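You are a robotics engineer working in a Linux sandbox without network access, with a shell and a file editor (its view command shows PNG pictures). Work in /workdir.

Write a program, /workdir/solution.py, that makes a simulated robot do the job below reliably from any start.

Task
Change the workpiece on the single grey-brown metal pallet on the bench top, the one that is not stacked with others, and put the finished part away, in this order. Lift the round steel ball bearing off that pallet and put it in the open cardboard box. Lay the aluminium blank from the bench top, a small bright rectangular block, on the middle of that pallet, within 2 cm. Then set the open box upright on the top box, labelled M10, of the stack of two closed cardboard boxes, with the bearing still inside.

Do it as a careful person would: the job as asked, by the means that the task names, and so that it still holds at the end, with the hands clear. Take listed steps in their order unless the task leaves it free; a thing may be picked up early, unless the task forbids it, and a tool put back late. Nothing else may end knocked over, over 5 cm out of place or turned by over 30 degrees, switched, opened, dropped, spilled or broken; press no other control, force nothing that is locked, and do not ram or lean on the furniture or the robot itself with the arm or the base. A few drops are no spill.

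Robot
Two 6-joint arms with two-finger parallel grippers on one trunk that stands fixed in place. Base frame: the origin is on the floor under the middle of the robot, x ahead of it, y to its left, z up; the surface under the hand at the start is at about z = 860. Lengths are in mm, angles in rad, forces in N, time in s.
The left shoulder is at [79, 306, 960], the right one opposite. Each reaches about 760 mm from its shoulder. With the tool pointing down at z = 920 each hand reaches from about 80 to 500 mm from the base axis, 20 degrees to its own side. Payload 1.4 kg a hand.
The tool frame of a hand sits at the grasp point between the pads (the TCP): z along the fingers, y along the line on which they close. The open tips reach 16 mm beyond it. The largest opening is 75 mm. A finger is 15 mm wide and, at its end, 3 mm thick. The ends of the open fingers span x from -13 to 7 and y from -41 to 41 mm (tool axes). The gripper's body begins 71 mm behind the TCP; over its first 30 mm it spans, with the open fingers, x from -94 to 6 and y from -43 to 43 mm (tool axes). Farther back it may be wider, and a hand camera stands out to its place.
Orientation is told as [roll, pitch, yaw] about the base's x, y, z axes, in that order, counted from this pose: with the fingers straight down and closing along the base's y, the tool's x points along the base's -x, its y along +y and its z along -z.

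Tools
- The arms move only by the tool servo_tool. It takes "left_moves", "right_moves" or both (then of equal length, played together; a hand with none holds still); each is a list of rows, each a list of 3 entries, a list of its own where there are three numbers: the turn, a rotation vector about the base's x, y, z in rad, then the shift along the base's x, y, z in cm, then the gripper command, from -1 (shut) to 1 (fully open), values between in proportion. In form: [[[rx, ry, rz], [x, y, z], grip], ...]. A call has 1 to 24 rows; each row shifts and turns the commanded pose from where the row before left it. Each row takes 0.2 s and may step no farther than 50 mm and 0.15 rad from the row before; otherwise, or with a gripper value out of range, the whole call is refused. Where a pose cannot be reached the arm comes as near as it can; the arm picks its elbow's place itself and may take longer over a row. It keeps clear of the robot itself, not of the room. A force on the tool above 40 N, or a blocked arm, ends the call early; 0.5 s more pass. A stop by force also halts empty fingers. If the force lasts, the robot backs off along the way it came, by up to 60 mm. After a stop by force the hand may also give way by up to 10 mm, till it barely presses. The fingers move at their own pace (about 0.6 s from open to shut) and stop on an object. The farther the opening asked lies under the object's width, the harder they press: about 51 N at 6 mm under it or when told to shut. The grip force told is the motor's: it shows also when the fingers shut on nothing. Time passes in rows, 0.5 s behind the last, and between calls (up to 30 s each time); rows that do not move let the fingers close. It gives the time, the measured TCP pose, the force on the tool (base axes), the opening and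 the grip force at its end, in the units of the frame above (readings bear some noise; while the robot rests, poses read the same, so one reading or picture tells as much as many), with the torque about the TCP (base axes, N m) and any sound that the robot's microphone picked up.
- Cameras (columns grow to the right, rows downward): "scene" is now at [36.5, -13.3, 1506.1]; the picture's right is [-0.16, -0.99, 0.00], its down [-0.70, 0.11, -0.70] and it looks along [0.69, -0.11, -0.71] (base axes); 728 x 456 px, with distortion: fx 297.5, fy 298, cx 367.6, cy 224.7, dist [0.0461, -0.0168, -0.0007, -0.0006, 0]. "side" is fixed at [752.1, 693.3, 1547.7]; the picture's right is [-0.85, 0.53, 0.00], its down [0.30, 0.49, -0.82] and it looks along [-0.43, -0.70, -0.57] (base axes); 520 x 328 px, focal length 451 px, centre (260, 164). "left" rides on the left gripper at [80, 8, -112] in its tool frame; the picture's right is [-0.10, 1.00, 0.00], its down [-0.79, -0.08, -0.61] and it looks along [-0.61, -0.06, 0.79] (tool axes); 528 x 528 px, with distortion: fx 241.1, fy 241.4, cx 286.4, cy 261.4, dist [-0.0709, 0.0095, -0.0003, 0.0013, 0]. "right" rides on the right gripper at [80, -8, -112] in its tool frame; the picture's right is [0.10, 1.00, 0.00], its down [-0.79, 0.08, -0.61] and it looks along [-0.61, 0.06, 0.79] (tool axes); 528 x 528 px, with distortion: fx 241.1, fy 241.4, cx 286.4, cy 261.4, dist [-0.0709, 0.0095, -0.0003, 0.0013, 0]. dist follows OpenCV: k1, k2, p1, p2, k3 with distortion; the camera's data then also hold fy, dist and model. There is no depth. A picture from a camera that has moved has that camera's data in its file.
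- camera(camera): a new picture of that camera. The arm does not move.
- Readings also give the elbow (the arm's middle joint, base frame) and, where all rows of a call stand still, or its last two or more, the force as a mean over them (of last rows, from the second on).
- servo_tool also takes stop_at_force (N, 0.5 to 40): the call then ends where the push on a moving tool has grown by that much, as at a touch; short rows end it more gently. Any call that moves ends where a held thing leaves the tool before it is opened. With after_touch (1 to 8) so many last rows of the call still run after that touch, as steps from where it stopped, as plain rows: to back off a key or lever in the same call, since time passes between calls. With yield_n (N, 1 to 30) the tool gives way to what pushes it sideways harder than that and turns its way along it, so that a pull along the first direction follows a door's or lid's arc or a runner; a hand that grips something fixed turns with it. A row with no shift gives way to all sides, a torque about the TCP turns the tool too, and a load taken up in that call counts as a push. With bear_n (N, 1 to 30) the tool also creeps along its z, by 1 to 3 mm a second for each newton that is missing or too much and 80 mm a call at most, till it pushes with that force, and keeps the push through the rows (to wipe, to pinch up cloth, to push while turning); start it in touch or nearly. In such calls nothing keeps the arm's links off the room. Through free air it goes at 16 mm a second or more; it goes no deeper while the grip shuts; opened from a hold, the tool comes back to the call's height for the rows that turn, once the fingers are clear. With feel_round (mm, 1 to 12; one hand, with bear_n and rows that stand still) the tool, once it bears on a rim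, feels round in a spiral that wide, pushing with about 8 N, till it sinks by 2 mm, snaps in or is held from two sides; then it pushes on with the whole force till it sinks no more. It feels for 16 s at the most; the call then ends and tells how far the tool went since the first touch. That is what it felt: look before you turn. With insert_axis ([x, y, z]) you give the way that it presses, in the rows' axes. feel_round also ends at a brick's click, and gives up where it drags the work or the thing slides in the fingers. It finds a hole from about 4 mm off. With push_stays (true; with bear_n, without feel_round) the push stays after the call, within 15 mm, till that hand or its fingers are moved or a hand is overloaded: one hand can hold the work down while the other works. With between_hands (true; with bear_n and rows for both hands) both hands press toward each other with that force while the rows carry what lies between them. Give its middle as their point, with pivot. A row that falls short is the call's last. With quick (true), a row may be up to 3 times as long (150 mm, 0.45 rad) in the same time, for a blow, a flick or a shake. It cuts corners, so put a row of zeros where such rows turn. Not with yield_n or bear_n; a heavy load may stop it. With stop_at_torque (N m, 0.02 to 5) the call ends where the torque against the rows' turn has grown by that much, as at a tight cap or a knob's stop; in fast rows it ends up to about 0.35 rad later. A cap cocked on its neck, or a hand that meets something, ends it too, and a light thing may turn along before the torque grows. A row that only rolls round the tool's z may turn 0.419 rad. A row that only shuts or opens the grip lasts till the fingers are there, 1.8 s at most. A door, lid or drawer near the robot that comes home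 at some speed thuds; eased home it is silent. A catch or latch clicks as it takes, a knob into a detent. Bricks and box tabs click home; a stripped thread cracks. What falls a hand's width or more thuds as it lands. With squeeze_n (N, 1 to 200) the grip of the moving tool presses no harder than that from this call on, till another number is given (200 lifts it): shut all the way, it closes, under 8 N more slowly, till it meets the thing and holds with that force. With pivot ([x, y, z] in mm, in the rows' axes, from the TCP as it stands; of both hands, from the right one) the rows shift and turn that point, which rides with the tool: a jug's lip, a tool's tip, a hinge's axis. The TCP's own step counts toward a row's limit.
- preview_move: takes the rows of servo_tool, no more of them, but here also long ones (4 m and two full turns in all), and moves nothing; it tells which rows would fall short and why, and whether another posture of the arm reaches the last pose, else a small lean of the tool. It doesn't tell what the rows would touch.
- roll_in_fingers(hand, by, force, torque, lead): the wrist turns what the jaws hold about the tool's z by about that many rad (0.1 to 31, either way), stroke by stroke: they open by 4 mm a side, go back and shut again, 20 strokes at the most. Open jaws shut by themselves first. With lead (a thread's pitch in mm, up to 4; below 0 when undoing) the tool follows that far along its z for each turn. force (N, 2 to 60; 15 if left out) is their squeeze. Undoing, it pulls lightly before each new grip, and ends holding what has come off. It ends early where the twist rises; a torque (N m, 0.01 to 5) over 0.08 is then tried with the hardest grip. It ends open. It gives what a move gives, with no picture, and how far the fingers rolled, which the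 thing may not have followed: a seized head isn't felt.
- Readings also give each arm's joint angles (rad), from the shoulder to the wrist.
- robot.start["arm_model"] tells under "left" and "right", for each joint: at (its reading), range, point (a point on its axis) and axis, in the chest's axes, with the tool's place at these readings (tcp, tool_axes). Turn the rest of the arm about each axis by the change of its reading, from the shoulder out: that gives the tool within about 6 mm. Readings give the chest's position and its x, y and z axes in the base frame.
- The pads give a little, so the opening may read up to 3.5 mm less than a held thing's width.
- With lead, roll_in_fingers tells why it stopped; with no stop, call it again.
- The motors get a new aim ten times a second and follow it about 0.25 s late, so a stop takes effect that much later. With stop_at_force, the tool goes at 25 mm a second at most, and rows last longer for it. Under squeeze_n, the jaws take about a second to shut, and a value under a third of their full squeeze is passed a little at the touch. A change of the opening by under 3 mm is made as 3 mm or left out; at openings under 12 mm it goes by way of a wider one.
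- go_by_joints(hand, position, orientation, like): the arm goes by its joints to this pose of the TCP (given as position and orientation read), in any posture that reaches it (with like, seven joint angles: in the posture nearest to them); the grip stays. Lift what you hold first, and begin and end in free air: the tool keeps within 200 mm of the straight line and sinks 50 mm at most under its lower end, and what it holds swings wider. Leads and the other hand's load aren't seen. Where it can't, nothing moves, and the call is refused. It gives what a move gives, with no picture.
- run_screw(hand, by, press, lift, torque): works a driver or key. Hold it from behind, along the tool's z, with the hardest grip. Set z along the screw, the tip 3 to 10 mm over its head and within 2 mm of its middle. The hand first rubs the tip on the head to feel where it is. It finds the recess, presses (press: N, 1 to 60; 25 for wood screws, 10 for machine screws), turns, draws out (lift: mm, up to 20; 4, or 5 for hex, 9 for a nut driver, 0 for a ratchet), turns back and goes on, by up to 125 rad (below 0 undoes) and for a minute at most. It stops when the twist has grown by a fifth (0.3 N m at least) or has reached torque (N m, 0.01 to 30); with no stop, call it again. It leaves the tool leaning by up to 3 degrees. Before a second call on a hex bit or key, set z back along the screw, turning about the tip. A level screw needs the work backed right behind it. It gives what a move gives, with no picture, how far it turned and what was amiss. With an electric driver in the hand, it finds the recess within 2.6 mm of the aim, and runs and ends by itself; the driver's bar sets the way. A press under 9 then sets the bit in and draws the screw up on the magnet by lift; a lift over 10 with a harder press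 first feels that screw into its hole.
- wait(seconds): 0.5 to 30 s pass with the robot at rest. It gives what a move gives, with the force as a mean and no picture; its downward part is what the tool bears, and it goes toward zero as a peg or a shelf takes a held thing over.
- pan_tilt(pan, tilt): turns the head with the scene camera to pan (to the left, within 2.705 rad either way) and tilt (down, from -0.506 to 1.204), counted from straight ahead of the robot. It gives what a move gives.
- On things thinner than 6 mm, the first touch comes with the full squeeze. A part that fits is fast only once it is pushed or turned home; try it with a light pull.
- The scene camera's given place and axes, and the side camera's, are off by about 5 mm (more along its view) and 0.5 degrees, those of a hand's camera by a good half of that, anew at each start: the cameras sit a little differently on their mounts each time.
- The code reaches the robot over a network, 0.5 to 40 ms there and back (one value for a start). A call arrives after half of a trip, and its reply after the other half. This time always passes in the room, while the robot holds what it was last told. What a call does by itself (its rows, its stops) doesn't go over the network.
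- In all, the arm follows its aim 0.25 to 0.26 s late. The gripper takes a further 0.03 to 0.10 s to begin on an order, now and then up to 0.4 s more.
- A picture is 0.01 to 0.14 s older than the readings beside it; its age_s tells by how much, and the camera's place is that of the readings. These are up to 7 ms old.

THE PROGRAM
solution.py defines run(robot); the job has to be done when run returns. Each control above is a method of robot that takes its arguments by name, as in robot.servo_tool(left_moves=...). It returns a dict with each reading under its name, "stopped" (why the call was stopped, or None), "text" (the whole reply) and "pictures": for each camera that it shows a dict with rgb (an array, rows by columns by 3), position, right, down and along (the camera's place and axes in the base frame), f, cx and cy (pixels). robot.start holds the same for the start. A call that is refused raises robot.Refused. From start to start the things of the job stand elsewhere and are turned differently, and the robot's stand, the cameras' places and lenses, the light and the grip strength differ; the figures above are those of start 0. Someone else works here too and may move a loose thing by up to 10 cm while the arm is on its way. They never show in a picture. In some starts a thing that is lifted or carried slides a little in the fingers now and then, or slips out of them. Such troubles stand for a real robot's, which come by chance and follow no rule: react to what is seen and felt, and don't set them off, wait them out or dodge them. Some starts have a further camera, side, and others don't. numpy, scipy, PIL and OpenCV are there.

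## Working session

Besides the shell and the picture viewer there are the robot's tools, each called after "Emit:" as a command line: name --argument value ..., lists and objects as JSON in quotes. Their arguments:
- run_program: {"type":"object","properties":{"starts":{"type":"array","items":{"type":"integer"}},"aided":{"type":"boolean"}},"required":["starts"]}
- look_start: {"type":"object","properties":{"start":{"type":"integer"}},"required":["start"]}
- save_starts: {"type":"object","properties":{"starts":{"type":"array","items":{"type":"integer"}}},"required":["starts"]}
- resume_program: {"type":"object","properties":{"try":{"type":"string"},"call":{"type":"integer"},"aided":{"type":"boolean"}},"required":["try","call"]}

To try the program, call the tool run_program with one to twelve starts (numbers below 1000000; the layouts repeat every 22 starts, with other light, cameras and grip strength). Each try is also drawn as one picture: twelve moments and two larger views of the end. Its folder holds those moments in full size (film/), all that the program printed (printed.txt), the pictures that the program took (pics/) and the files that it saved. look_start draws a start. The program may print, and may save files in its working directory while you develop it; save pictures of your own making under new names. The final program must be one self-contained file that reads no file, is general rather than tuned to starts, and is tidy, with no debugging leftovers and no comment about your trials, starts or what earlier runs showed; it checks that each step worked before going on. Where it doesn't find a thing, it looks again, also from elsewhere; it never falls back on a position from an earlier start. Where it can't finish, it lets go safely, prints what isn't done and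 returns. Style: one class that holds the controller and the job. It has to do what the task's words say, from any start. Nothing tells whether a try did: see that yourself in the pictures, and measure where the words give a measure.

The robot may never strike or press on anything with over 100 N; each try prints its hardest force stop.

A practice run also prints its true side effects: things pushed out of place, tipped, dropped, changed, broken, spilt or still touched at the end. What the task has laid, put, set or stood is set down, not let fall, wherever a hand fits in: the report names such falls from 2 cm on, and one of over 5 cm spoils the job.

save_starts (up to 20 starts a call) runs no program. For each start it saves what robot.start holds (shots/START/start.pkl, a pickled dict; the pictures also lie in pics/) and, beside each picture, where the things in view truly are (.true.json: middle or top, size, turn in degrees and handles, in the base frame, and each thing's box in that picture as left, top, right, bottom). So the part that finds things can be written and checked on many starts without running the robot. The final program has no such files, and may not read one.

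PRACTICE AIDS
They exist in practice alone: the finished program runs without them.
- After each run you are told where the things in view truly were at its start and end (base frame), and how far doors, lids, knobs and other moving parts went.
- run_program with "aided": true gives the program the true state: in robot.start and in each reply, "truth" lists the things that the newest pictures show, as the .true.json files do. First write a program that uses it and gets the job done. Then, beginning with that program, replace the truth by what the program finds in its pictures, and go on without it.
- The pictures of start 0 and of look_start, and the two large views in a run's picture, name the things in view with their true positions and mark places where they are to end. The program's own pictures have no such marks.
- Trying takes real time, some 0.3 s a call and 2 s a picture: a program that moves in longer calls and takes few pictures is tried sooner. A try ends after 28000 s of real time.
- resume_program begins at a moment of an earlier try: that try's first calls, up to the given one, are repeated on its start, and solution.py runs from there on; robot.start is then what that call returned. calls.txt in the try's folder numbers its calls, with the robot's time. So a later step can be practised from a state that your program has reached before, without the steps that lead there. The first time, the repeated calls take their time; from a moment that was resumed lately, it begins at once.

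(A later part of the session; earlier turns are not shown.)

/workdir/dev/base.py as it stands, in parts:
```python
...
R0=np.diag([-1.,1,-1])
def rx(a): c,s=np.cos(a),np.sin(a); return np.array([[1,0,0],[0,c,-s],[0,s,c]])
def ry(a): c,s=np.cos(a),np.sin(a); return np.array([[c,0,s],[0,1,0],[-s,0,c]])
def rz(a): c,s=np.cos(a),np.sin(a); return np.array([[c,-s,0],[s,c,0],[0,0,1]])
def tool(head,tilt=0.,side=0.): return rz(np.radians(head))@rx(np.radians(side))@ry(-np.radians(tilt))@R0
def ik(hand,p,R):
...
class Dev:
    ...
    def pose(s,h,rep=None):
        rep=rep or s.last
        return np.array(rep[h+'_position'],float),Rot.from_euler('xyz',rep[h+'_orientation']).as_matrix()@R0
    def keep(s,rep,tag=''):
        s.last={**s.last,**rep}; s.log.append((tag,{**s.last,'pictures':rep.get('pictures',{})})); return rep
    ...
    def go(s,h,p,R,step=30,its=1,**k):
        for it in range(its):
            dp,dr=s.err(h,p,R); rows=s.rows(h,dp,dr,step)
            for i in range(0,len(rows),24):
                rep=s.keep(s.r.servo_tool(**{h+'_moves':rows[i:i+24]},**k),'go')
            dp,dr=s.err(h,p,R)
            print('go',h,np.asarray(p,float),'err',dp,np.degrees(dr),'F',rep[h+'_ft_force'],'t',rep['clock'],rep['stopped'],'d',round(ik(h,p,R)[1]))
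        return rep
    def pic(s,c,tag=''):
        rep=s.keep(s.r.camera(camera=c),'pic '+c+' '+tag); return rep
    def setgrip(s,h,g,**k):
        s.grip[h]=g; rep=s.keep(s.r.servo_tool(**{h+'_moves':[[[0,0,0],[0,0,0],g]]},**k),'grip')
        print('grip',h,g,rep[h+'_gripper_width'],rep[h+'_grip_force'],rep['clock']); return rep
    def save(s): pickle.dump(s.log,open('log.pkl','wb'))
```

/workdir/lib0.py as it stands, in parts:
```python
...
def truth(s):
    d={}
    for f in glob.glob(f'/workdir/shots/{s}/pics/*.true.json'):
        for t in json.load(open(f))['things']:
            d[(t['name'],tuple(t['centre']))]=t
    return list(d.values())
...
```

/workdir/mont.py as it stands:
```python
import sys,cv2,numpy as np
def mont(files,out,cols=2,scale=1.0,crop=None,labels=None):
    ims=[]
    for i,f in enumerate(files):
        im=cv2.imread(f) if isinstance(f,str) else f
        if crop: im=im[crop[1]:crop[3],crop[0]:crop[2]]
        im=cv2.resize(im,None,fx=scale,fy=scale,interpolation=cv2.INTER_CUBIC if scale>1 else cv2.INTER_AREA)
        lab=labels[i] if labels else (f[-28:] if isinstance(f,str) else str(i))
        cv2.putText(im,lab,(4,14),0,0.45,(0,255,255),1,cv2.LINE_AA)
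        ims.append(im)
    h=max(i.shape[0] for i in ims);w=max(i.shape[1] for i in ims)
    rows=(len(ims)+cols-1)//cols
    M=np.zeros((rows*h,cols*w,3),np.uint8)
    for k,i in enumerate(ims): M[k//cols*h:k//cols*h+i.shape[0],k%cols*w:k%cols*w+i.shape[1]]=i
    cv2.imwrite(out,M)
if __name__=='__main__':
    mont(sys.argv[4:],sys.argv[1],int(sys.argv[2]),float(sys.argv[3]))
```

View /workdir/v/a.png

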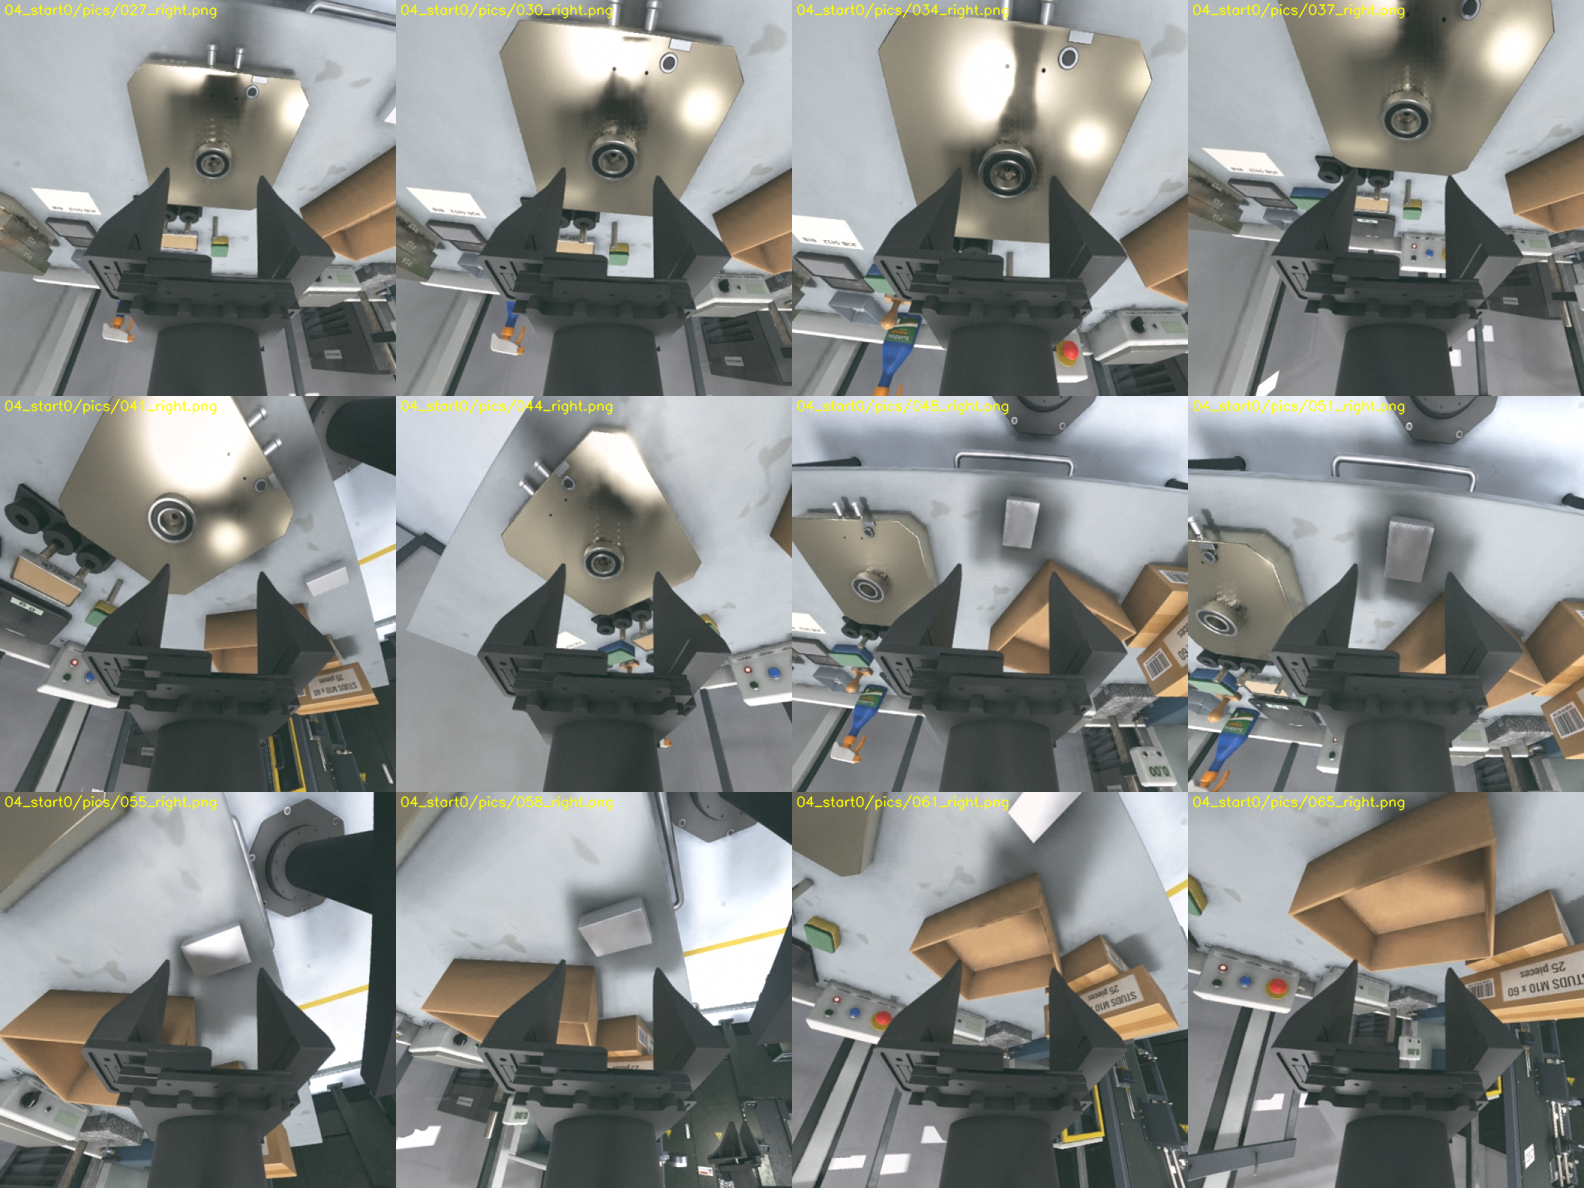

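View /workdir/v/b.png

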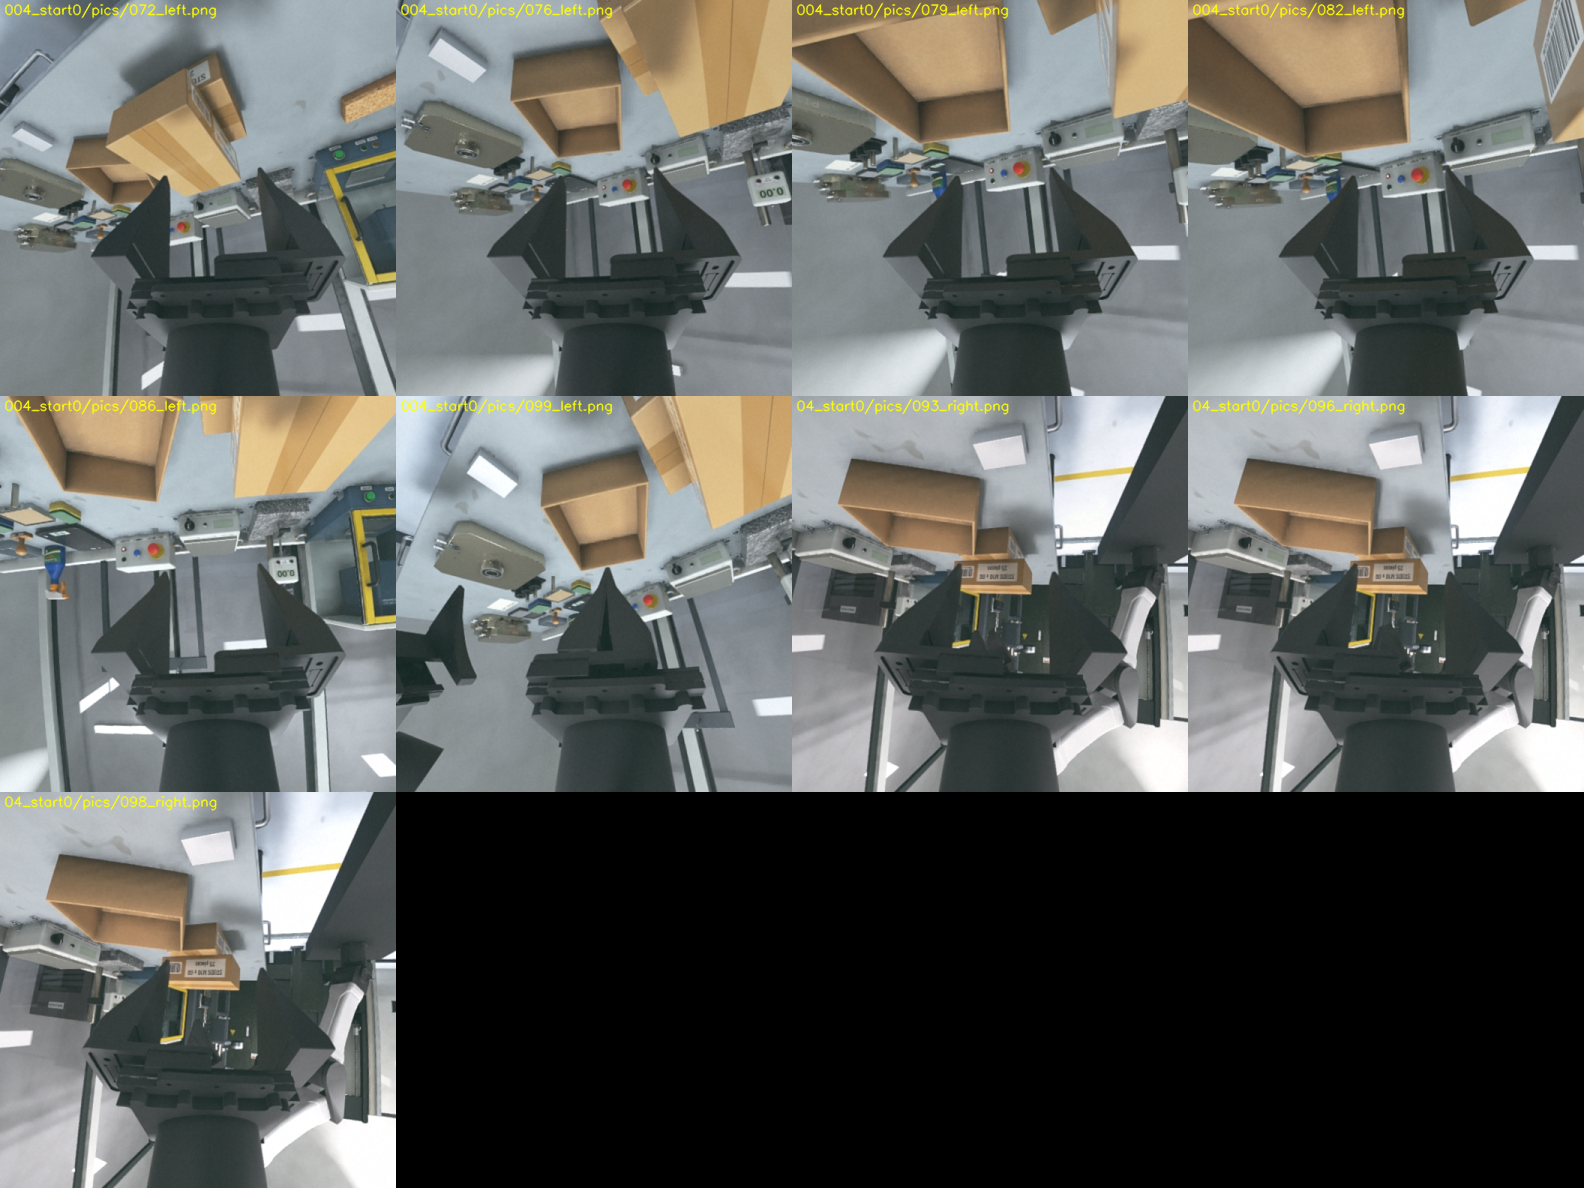

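```bash
cd /workdir; cat > dev/vis0.py <<'E'
import numpy as np, cv2, pickle, json
from scipy.spatial.transform import Rotation as Rot
from base import *
class Cam:
    def __init__(s,p):
        s.rgb=p['rgb']; s.c=np.array(p['position'],float); s.R=np.array([p['right'],p['down'],p['along']],float)
        s.f=np.array([p['f'],p.get('fy',p['f'])]); s.pp=np.array([p['cx'],p['cy']]); s.d=np.array(p.get('dist',[0]*5),float)
    def moved(s,x,piv):
        import copy; o=copy.copy(s); r=Rot.from_rotvec(x[3:]).as_matrix(); o.c=piv+r@(s.c-piv)+x[:3]; o.R=s.R@r.T; return o
    def proj(s,P):
        q=(np.asarray(P,float)-s.c)@s.R.T; z=np.maximum(q[...,2],1e-3); x=q[...,0]/z; y=q[...,1]/z
        r2=np.minimum(x*x+y*y,4); k1,k2,p1,p2,k3=s.d; g=1+r2*(k1+r2*(k2+r2*k3))
        return np.stack([x*g+2*p1*x*y+p2*(r2+2*x*x),y*g+p1*(r2+2*y*y)+2*p2*x*y],-1)*s.f+s.pp
    def ray(s,uv):
        K=np.array([[s.f[0],0,s.pp[0]],[0,s.f[1],s.pp[1]],[0,0,1]])
        n=cv2.undistortPoints(np.asarray(uv,float).reshape(-1,1,2),K,s.d).reshape(-1,2); return np.c_[n,np.ones(len(n))]@s.R
    def on(s,uv,z):
        r=s.ray(uv); return s.c+r*((z-s.c[2])/r[:,2])[:,None]
    def top(s,c,half,z,res):
        g=np.arange(-half,half+.01,res); X,Y=np.meshgrid(c[0]-g,c[1]-g,indexing='ij')
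        uv=s.proj(np.stack([X,Y,X*0+z],-1)).astype(np.float32); return cv2.remap(s.rgb,uv[...,0],uv[...,1],cv2.INTER_CUBIC)
E
cd dev; python3 -c "
from vis0 import *
import sys; sys.path.insert(0,'..')
from mont import mont
L=pickle.load(open('../runs/004_start0/log.pkl','rb'))
P=[(t,r) for t,r in L if t.startswith('pic')]
r=P[2][1]['pictures']['right']; a=Cam(r).top((470,-320),130,892,.5)
r=P[3][1]['pictures']['right']; b=cv2.resize(r['rgb'][170:300,220:350],None,fx=4,fy=4,interpolation=cv2.INTER_CUBIC)
r=P[12][1]['pictures']['right']; c=cv2.resize(r['rgb'][0:260,160:420],None,fx=2,fy=2,interpolation=cv2.INTER_CUBIC)
r=P[0][1]['pictures']['scene']; d=Cam(r).top((470,-320),130,892,.5)
e=Cam(r).top((544,-12),150,940,.6); f=Cam(r).top((365,-88),100,880,.4)
mont([x[...,::-1].copy() for x in(a,b,c,d,e,f)],'../v/a.png',3)
"
```

```text
(no output)
```

View /workdir/v/a.png

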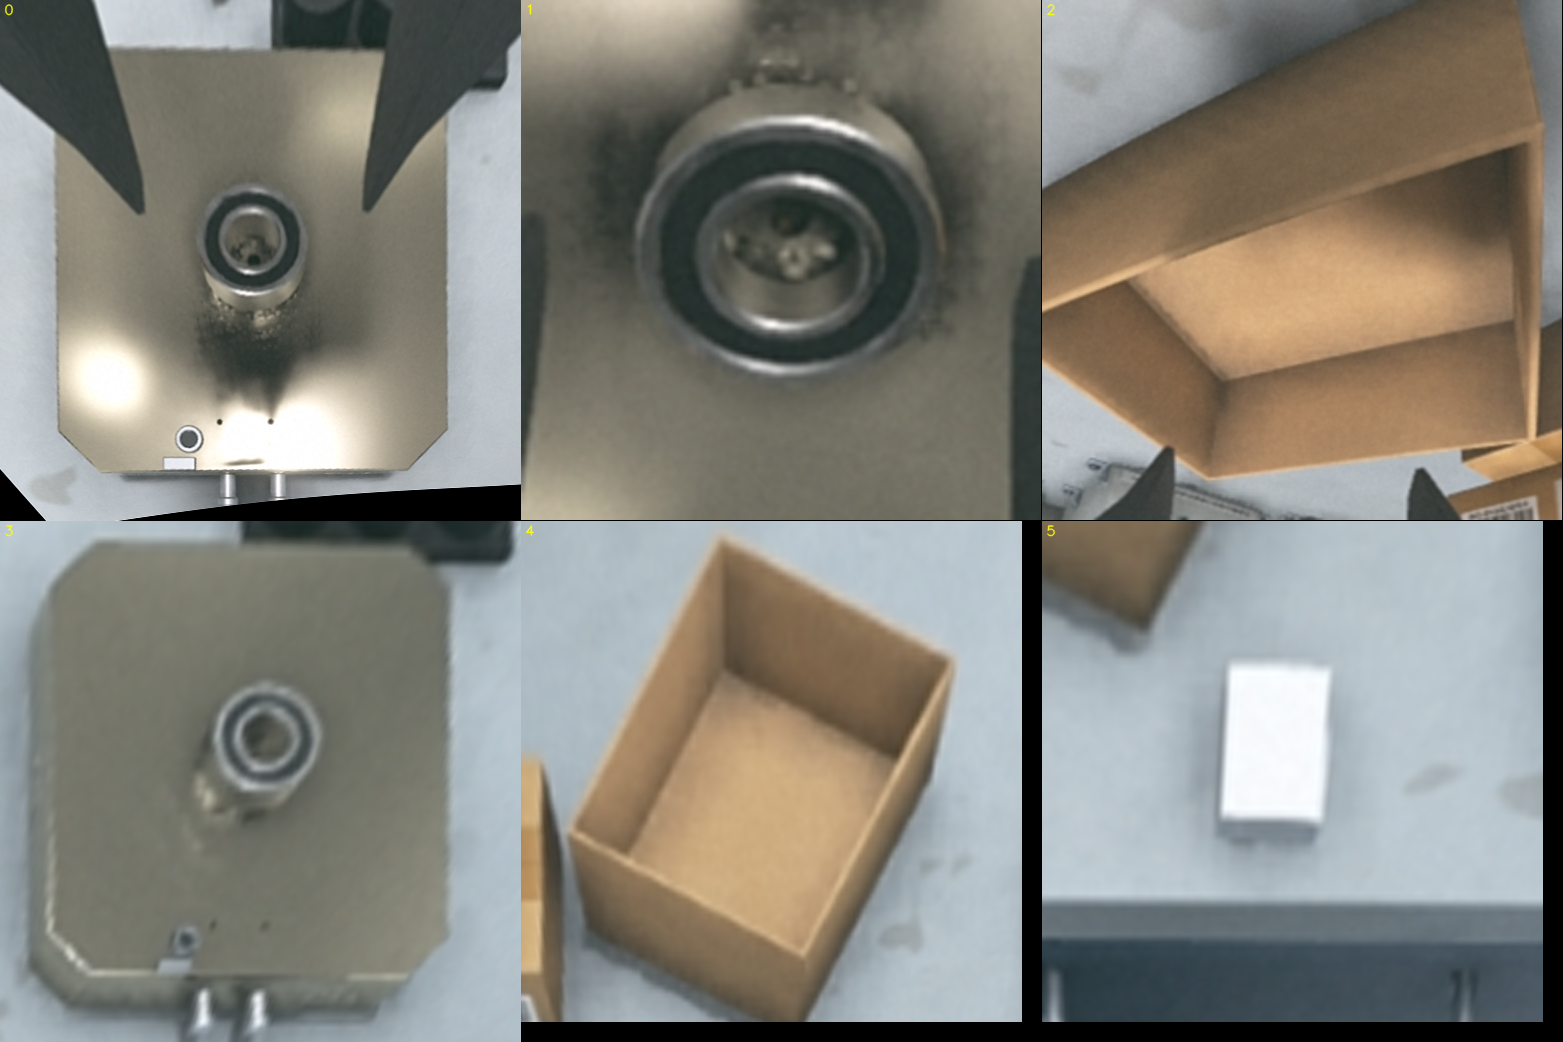

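```bash
cd /workdir/dev; cat > fit0.py <<'E'
from vis0 import *
def prism(poly,z0,z1):
    poly=np.array(poly,float); d=np.roll(poly,-1,0)-poly; n=np.c_[d[:,1],-d[:,0]]; n/=np.linalg.norm(n,axis=1)[:,None]
    A=np.r_[np.c_[n,np.zeros(len(n))],[[0,0,1],[0,0,-1]]]; b=np.r_[(n*poly).sum(1),z1,-z0]; return A,b
def rect(a,b,x=0,y=0): return [(x+a,y+b),(x-a,y+b),(x-a,y-b),(x+a,y-b)]
def loop(poly,z): return [((*p,z),(*q,z)) for p,q in zip(poly,poly[1:]+poly[:1])]
def posts(poly,z0,z1): return [((*p,z0),(*p,z1)) for p in poly]
def circ(r,n=32): return [(r*np.cos(a),r*np.sin(a)) for a in np.arange(n)*2*np.pi/n]
def sample(edges,step):
    P=[];T=[]
    for a,b in edges:
        a,b=np.array(a,float),np.array(b,float); L=np.linalg.norm(b-a); n=max(1,int(L/step))
        for t in (np.arange(n)+.5)/n: P.append(a+t*(b-a)); T.append((b-a)/L)
    return np.array(P),np.array(T)
def block(a,b,h,step=6): r=rect(a/2,b/2); return (*sample(loop(r,0)+loop(r,h)+posts(r,0,h),step),[prism(r,0,h)])
o=rect(100,80); i=rect(96,76)
BOX=(*sample(loop(o,0)+loop(o,80)+posts(o,0,80)+loop(i,4)+posts(i,4,80),6),[prism(rect(2,80,98,0),0,80),prism(rect(2,80,-98,0),0,80),prism(rect(100,2,0,78),0,80),prism(rect(100,2,0,-78),0,80),prism(o,0,4)])
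a,b,c=107.5,100,21
oc=[(a,b-c),(a-c,b),(c-a,b),(-a,b-c),(-a,c-b),(c-a,-b),(a-c,-b),(a,c-b)]
PAL=(*sample(loop(oc,32),6),[prism(oc,0,32)])
BEAR=(*sample(loop(circ(22.3),15)+loop(circ(16.5),15),6),[prism(circ(26,12),0,15)])
STUD=block(200,130,70); BLANK=block(60,40,20,4)
def world(things):
    P=[];T=[];S=[]
    for (p,t,s),pos,yaw in things:
        R=rz(np.radians(yaw)); P.append(p@R.T+pos); T.append(t@R.T); S+=[(A@R.T,b+A@R.T@pos) for A,b in s]
    return np.vstack(P),np.vstack(T),S
def hidden(P,c,S):
    D=c-P; h=np.zeros(len(P),bool)
    for A,b in S:
        num=b-.3-P@A.T; den=D@A.T
        with np.errstate(all='ignore'): t=num/den
        lo=np.where(den<0,t,0).max(1).clip(0); hi=np.where(den>0,t,1).min(1); h|=hi>lo
    return h
def gmask(hand):
    m=np.zeros((528,528),np.uint8)
    cv2.fillPoly(m,[np.array([(215,215),(235,215),(230,335),(340,335),(338,220),(360,220),(460,335),(420,420),(370,440),(375,528),(180,528),(190,440),(120,410),(100,335)])+([0,0] if hand=='right' else [8,0])],1)
    return cv2.dilate(m,np.ones((9,9),np.uint8))
def feat(rgb):
    L=np.log(cv2.GaussianBlur(rgb.astype(np.float32),(0,0),.8)+20); return np.dstack([L.mean(2),2*(L[...,0]-L[...,2])])
def fit(cam,piv,W,mask,x=None,sched=(25,15,10,6,4,3,3)):
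    F=feat(cam.rgb); P,T,S=W; x=np.zeros(6) if x is None else x.copy(); h,w=mask.shape
    for L in sched:
        c=cam.moved(x,piv); uv=c.proj(P); q=(P-c.c)@c.R.T
        ok=(q[:,2]>20)&(np.hypot(q[:,0],q[:,1])<1.7*q[:,2])&(uv[:,0]>4)&(uv[:,0]<w-5)&(uv[:,1]>4)&(uv[:,1]<h-5)&~hidden(P,c.c,S)
        ok[ok]=mask[uv[ok,1].astype(int),uv[ok,0].astype(int)]==0
        p=P[ok]; u=uv[ok]; t=c.proj(p+T[ok])-u; t/=np.linalg.norm(t,axis=1)[:,None]; n=np.c_[-t[:,1],t[:,0]]
        s=np.arange(-L-1,L+1.1,.5); pr=0
        for k in(-2,0,2):
            g=(u[:,None]+s[None,:,None]*n[:,None]+k*t[:,None]).astype(np.float32); pr=pr+cv2.remap(F,g[...,0],g[...,1],cv2.INTER_LINEAR,borderMode=cv2.BORDER_REPLICATE)/3
        G=np.linalg.norm(pr[:,2:]-pr[:,:-2],axis=2); ss=s[1:-1]
        pk=(G>=np.roll(G,1,1))&(G>=np.roll(G,-1,1)); pk[:,[0,-1]]=False
        sc=np.where(pk,G/(G+.08),0)*np.exp(-.5*(ss/L)**2); j=sc.argmax(1); I=np.arange(len(j)); j=j.clip(1,len(ss)-2)
        a,b,cc=G[I,j-1],G[I,j],G[I,j+1]; d=ss[j]+.25*(a-cc)/np.minimum(a-2*b+cc,-1e-6); w0=sc[I,j]*(b>.02)
        J=np.stack([((cam.moved(x+np.eye(6)[k]*e,piv).proj(p)-u)*n).sum(1)/e for k,e in enumerate([.1]*3+[1e-3]*3)],1)
        dx=np.zeros(6); Pi=np.diag([1/10**2]*3+[1/.08**2]*3)
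        for it in range(8):
            r=d-J@dx; ww=w0/(1+(r/max(.7,L/5))**2)/max(1,L/3)**2
            dx=np.linalg.solve(J.T@(J*ww[:,None])+Pi,J.T@(ww*d)-Pi@x)
        x+=dx
    return x,u,d,w0
def scene_truth(s):
    import sys; sys.path.insert(0,'..'); from lib0 import truth
    out=[]
    for t in truth(s):
        m={'packing box':BOX,'pallet':PAL,'ball bearing':BEAR,'stud box':STUD,'aluminium blank':BLANK}.get(t['name'])
        if m: out.append((m,np.array([t['centre'][0]+(9 if m is PAL else 0),t['centre'][1],t['foot_top_z'][0]]),t['yaw']))
    return world(out)
if __name__=='__main__':
    import sys; sys.path.insert(0,'..'); from mont import mont
    L=pickle.load(open(sys.argv[1]+'/log.pkl','rb')); W=scene_truth(int(sys.argv[1].split('start')[1].strip('/'))); ims=[]; last={}
    for tag,r in L:
        if not tag.startswith('pic'): continue
        h=tag.split()[1]
        if h not in('left','right'): continue
        cam=Cam(r['pictures'][h]); piv=np.array(r[h+'_position']); R=Rot.from_euler('xyz',r[h+'_orientation']).as_matrix()@R0
        best=None
        for k in range(25):
            x0=np.r_[0,0,0,np.random.randn(3)*.04*(k>0)]
            x,u,d,w=fit(cam,piv,W,gmask(h),x0); sc=(w*(abs(d)<1.2)).sum()
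            if best is None or sc>best[0]: best=(sc,x,u,d,w)
        sc,x,u,d,w=best
        print(h,piv,'q',np.array(r[h+'_joint angles']),'dp',x[:3].round(1),'dr',np.degrees(x[3:]).round(1),'tool',(R.T@x[:3]).round(1),np.degrees(R.T@x[3:]).round(1),len(u),round((abs(d)<1.2).mean(),2))
        im=cam.rgb[...,::-1].copy()
        for p,e in zip(u,d): cv2.circle(im,tuple((p*8).astype(int)),8,(0,255,0) if abs(e)<1.2 else (0,0,255),-1,cv2.LINE_AA,3)
        ims.append(im[:380])
    mont(ims,'../v/a.png',4,.75)
E
time python3 fit0.py ../runs/004_start0
```

```text
right [ 420.1 -319.4 1000.7] q [-0.05  0.36  0.    1.3   1.31  1.55 -0.06] dp [-2.8 -0.1  5.1] dr [-1.3  0.2 -0.6] tool [ 1.9 -0.  -5.5] [1.4 0.2 0.4] 267 0.94
right [ 453.1 -320.9  961.7] q [-0.05  0.47  0.    1.29  1.19  1.57 -0.05] dp [-1.8 -1.3  4.4] dr [-1.5  0.4 -1. ] tool [ 0.9 -1.3 -4.6] [1.7 0.5 0.7] 222 0.88
right [ 465.3 -319.8  930.1] q [-0.04  0.73  0.    1.02  1.39  1.57 -0.04] dp [ 0.3 -1.4  4.3] dr [-1.5  0.4 -0.6] tool [-0.3 -1.4 -4.3] [1.6 0.4 0.6] 202 0.91
right [ 464.7 -319.6  989.9] q [-0.05  0.27  0.    1.49  0.94  1.55 -0.05] dp [-2.4  0.3  3.1] dr [-1.3  0.7 -1. ] tool [ 0.9  0.3 -3.8] [1.6 0.7 0.4] 231 0.91
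right [ 440.8 -280.2  989.3] q [ 0.07  0.44  0.    1.23  1.34  1.45 -0.7 ] dp [-1.  -2.8  5.3] dr [-1.5  0.9 -0.5] tool [ 1.7 -1.2 -5.7] [0.5 1.7 0.5] 383 0.93
right [ 440.9 -280.1  988.1] q [0.02 0.45 0.   1.23 1.35 1.7  0.8 ] dp [0.5 1.2 3.6] dr [-1.7  0.7 -0.6] tool [-0.2  1.2 -3.7] [ 1.7 -0.7  0.3] 180 0.96
right [ 366.5  -97.9 1000.8] q [0.53 0.53 0.   1.06 1.53 1.59 0.56] dp [ 2.5 -3.2  3.4] dr [-1.8 -0.5 -0.4] tool [-2.7 -3.1 -3.4] [ 1.8 -0.6  0.3] 427 0.92
right [363.9 -87.9 927.6] q [0.55 0.55 0.   1.34 1.26 1.57 0.55] dp [ 2.2 -3.4  2.9] dr [-1.9 -0.6 -0.3] tool [-2.2 -3.4 -2.9] [ 1.9 -0.6  0.3] 306 0.87
right [363.3 -87.7 927. ] q [ 0.66  0.57  0.    1.3   1.28  1.57 -0.4 ] dp [ 2.  -3.   3.3] dr [-1.5 -0.6 -0.5] tool [ 1.7 -3.2 -3.3] [1.2 1.1 0.5] 254 0.87
right [366.2 -87.8 932.2] q [ 0.59  0.24  0.    1.74  0.83  1.42 -0.43] dp [-0.1 -3.6  2.7] dr [-1.9 -0.  -0.6] tool [ 2.  -1.7 -3.6] [1.1 1.6 0.2] 263 0.92
right [ 440.1  -60.  1040.1] q [ 0.56  0.67  0.    0.67  1.45  1.55 -0.04] dp [-1.4 -1.8  4.7] dr [-1.6 -0.2 -0.4] tool [ 0.5 -0.7 -5.2] [ 1.5  0.8 -0.1] 432 0.84
right [ 499.5  -40.3 1016.8] q [ 0.52  0.58  0.    0.99  0.96  1.52 -0.07] dp [-2.6 -2.3  1.1] dr [-1.8 -0.1 -0.9] tool [ 2.2 -0.4 -2.9] [ 1.7  1.  -0.1] 369 0.85
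left [ 381.5  300.2 1099.8] q [-0.04  0.07  0.    1.28  1.39  1.41 -0.35] dp [-3.3  4.9 11.8] dr [ 2.2 -3.9  0.4] tool [ -0.7   3.5 -12.7] [-3.2 -2.9  1.1] 636 0.86
left [ 421.3  117.8 1093. ] q [ 0.46  0.17  0.    1.26  1.08  1.56 -0.01] dp [-5.4 -4.8 12.2] dr [ 0.1 -4.5  0.8] tool [ -5.   -6.8 -11.4] [-2.2 -4.   0.6] 628 0.88
left [ 531.2   79.5 1039.1] q [ 0.43  0.44  0.    1.21  0.71  1.54 -0.02] dp [-11.3  -5.1  12.2] dr [ 0.2 -5.4  0.8] tool [ -3.2  -9.7 -14.1] [-2.4 -4.7  1.3] 354 0.75
left [ 563.2   58.4 1004.2] q [ 0.44  0.58  0.    1.14  0.62  1.55 -0.02] dp [-4.6 -3.3 12.2] dr [ 0.1 -4.   0.9] tool [ -6.9  -5.1 -10.3] [-2.  -3.5  0.8] 259 0.9
left [ 479.   129.1 1119.1] q [0.47 0.3  0.   1.05 1.06 1.9  0.35] dp [-7.5 -5.2 13.8] dr [ 0.1 -4.3  0.8] tool [ -4.4  -5.2 -15.1] [-0.6 -4.3 -0.5] 263 0.89
right [ 330.1 -130.2 1059.8] q [ 0.35 -0.19  0.    1.8   0.97  1.   -0.7 ] dp [-0.4 -6.4  3.2] dr [-1.9  0.7 -1. ] tool [ 2.1 -1.8 -6.6] [0.7 2.  0.7] 574 0.92
right [ 330.2 -130.2 1059.9] q [ 0.35 -0.19  0.    1.8   0.97  1.   -0.7 ] dp [-0.3 -6.4  3.3] dr [-1.9  0.7 -1. ] tool [ 2.1 -1.8 -6.7] [0.6 2.  0.7] 573 0.91
right [ 330.2 -130.2 1060. ] q [ 0.35 -0.19  0.    1.8   0.97  1.   -0.7 ] dp [-0.3 -6.5  3.2] dr [-1.9  0.7 -0.9] tool [ 2.1 -1.9 -6.6] [0.6 2.  0.7] 573 0.9
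left [ 417.2   72.6 1100.9] q [0.59 0.55 0.   0.62 1.53 1.63 0.02] dp [-4.2 -7.9 10.3] dr [-0.1 -4.6  0.5] tool [-5.1 -8.4 -9.4] [-2.4 -4.   0.3] 646 0.87
real	0m15.573s
user	0m14.735s
sys	0m1.017s
```

View /workdir/v/a.png

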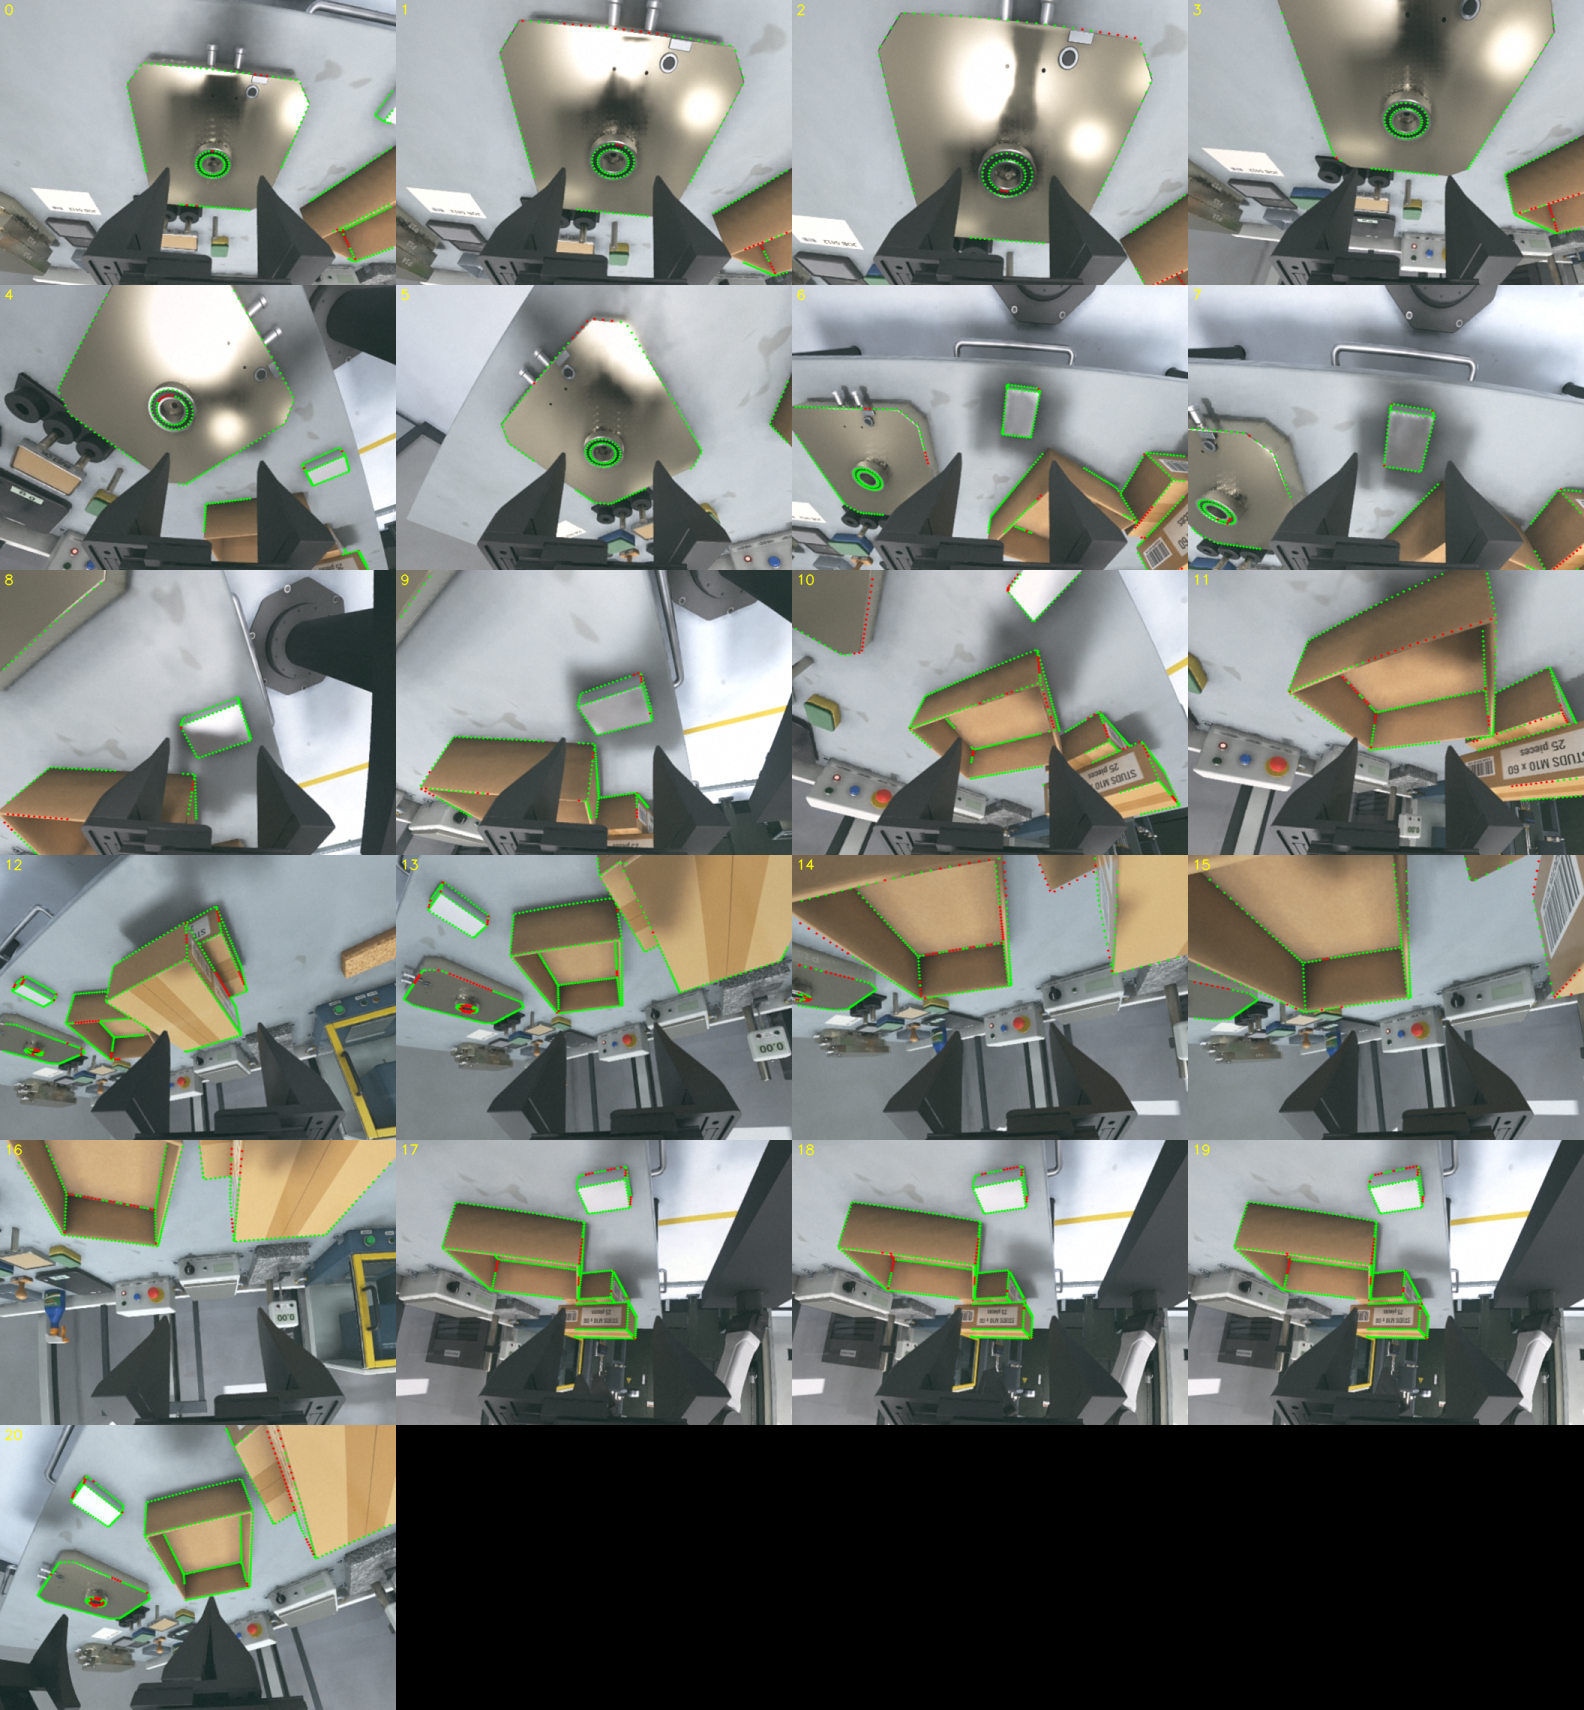

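```bash
cd /workdir/dev; cat >> base.py <<'E'
def fk(hand,q):
    a,s,e,p,b,c=q; A=rz(a); o=np.array([60,300 if hand=='left' else -300,960.])
    sh=o+A@[20,0,0]; el=sh+A@ry(s)@[0,0,264]; wr=el+A@ry(s+e-np.pi/2)@[245,0,60]
    M=A@ry(s+e+p-np.pi); W=wr+M@[0,0,-74]; R=M@rx(b)@rz(c)@R0
    return W+R@[44,0,166.3],R
E
cat > cal0.py <<'E'
from fit0 import *
import sys
from scipy.optimize import least_squares
for run in sys.argv[1:]:
  L=pickle.load(open(run+'/log.pkl','rb')); W=scene_truth(int(run.split('start')[1].strip('/'))); D={'left':[],'right':[]}
  for tag,r in L:
    if not tag.startswith('pic'): continue
    h=tag.split()[1]
    if h not in D: continue
    cam=Cam(r['pictures'][h]); piv=np.array(r[h+'_position']); R=Rot.from_euler('xyz',r[h+'_orientation']).as_matrix()@R0
    best=None
    for k in range(15):
        x,u,d,w=fit(cam,piv,W,gmask(h),np.r_[0,0,0,np.random.randn(3)*.04*(k>0)]); sc=(w*(abs(d)<1.2)).sum()
        if best is None or sc>best[0]: best=(sc,x,len(u))
    if best[2]>150: D[h].append((piv,R,best[1]))
  for h in D:
    def res(z):
        out=[]
        for p,R,x in D[h]:
            q=ik(h,p,R)[0]; p1,R1=fk(h,q+z[:6]); p1=p1+R1@z[6:9]; R1=R1@Rot.from_rotvec(z[9:12]).as_matrix()
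            out+=[p1-p-x[:3],np.degrees(Rot.from_matrix(R1@R.T).as_rotvec()-x[3:])*3]
        return np.r_[np.concatenate(out),z[:6]/.05,z[6:9]/3,z[9:12]/.006]
    z=least_squares(res,np.zeros(12),x_scale=[.01]*6+[1]*3+[.01]*3).x
    print(h,np.degrees(z[:6]),z[6:9],np.degrees(z[9:])); print((res(z)[:-12].reshape(-1,6)/[1,1,1,3,3,3]).round(1))
E
python3 cal0.py ../runs/004_start0
cat > ex2.py <<'E'
def run(robot):
    d=Dev(robot)
    try:
        p,R=d.pose('right'); d.go('right',p+[0,0,100],R); d.go('right',[250,-450,1060],tool(-30,10))
        p,R=d.pose('left'); d.go('left',p+[-60,0,0],R); d.go('left',p+[-100,30,200],tool(0,15))
        d.keep(robot.pan_tilt(pan=0.3,tilt=0.8))
        d.go('left',[400,200,1250],tool(-20,70),its=2)
        d.go('left',[330,30,1230],tool(-70,90),its=2); d.pic('scene')
        d.go('left',[330,30,1230],tool(-70,90)@rz(1.0),its=2); d.pic('scene')
        d.go('left',[330,30,1230],tool(-70,90)@rz(-.6),its=2); d.pic('scene')
        d.go('left',[330,30,1230],tool(-70,90)@rz(-1.9),its=2); d.pic('scene')
        d.go('left',[420,60,1130],tool(-10,70),its=2)
        d.go('right',[330,-130,1200],tool(80,70),its=2); d.pic('right')
        d.go('left',[420,60,1130],tool(-10,70)@rz(1.57),its=2); d.pic('right')
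        d.setgrip('left',-1); d.pic('right')
        d.go('left',[420,60,1130],tool(-10,70),its=2); d.pic('right')
        for g in (-1,-.5,0,.4,1):
            d.setgrip('left',g); d.setgrip('right',g); d.pic('left'); d.pic('right')
    finally:
        d.save()
E
cat base.py ex2.py > ../solution.py
```

```text
left [-1.34 -1.01  0.79 -3.17  2.87  0.29] [ 6.94 -2.61 -9.67] [-0.11 -0.5   0.02]
[[ 1.  -3.3 -1.9  0.3  0.1 -0.3]
 [ 0.3  2.6 -0.8  0.1  0.1 -0.1]
 [ 4.3  1.1  0.4 -0.2  1.1  0.2]
 [-2.7 -1.6  1.1 -0.2 -0.3  0.1]
 [ 0.5 -3.1 -1.   0.1 -0.1  0.1]
 [-0.1  4.   2.5  0.  -0.1 -0.3]]
right [ 0.36  0.71 -0.72  0.68 -1.95 -0.67] [ 0.13  0.94 -5.86] [-0.22 -0.01  0.  ]
[[ 1.8 -1.7 -0.3 -0.2  0.6  0.1]
 [ 0.6 -0.2 -0.  -0.   0.3  0.4]
 [-0.9 -0.   0.  -0.2  0.3  0.3]
 [ 0.1 -1.7  0.6  0.   0.1  0. ]
 [-0.4 -0.2 -0.5 -0.2 -0.1  0. ]
 [-0.  -2.5  0.5 -0.1 -0.3  0.1]
 [-1.1  1.9  0.5  0.   0.1  0.1]
 [-0.8  2.2  1.   0.1  0.2  0.1]
 [-1.2  1.3  1.9 -0.3  0.1  0.2]
 [-0.1  0.1  1.4  0.2 -0.1 -0.2]
 [ 0.  -0.5 -1.6  0.1 -0.  -0.4]
 [ 0.3 -0.3  0.7  0.5  0.1 -0.3]
 [ 0.1  0.5 -1.4  0.4 -0.1 -0. ]
 [ 0.1  0.5 -1.4  0.3 -0.1 -0. ]
 [ 0.   0.5 -1.3  0.3 -0.1 -0.1]]
```

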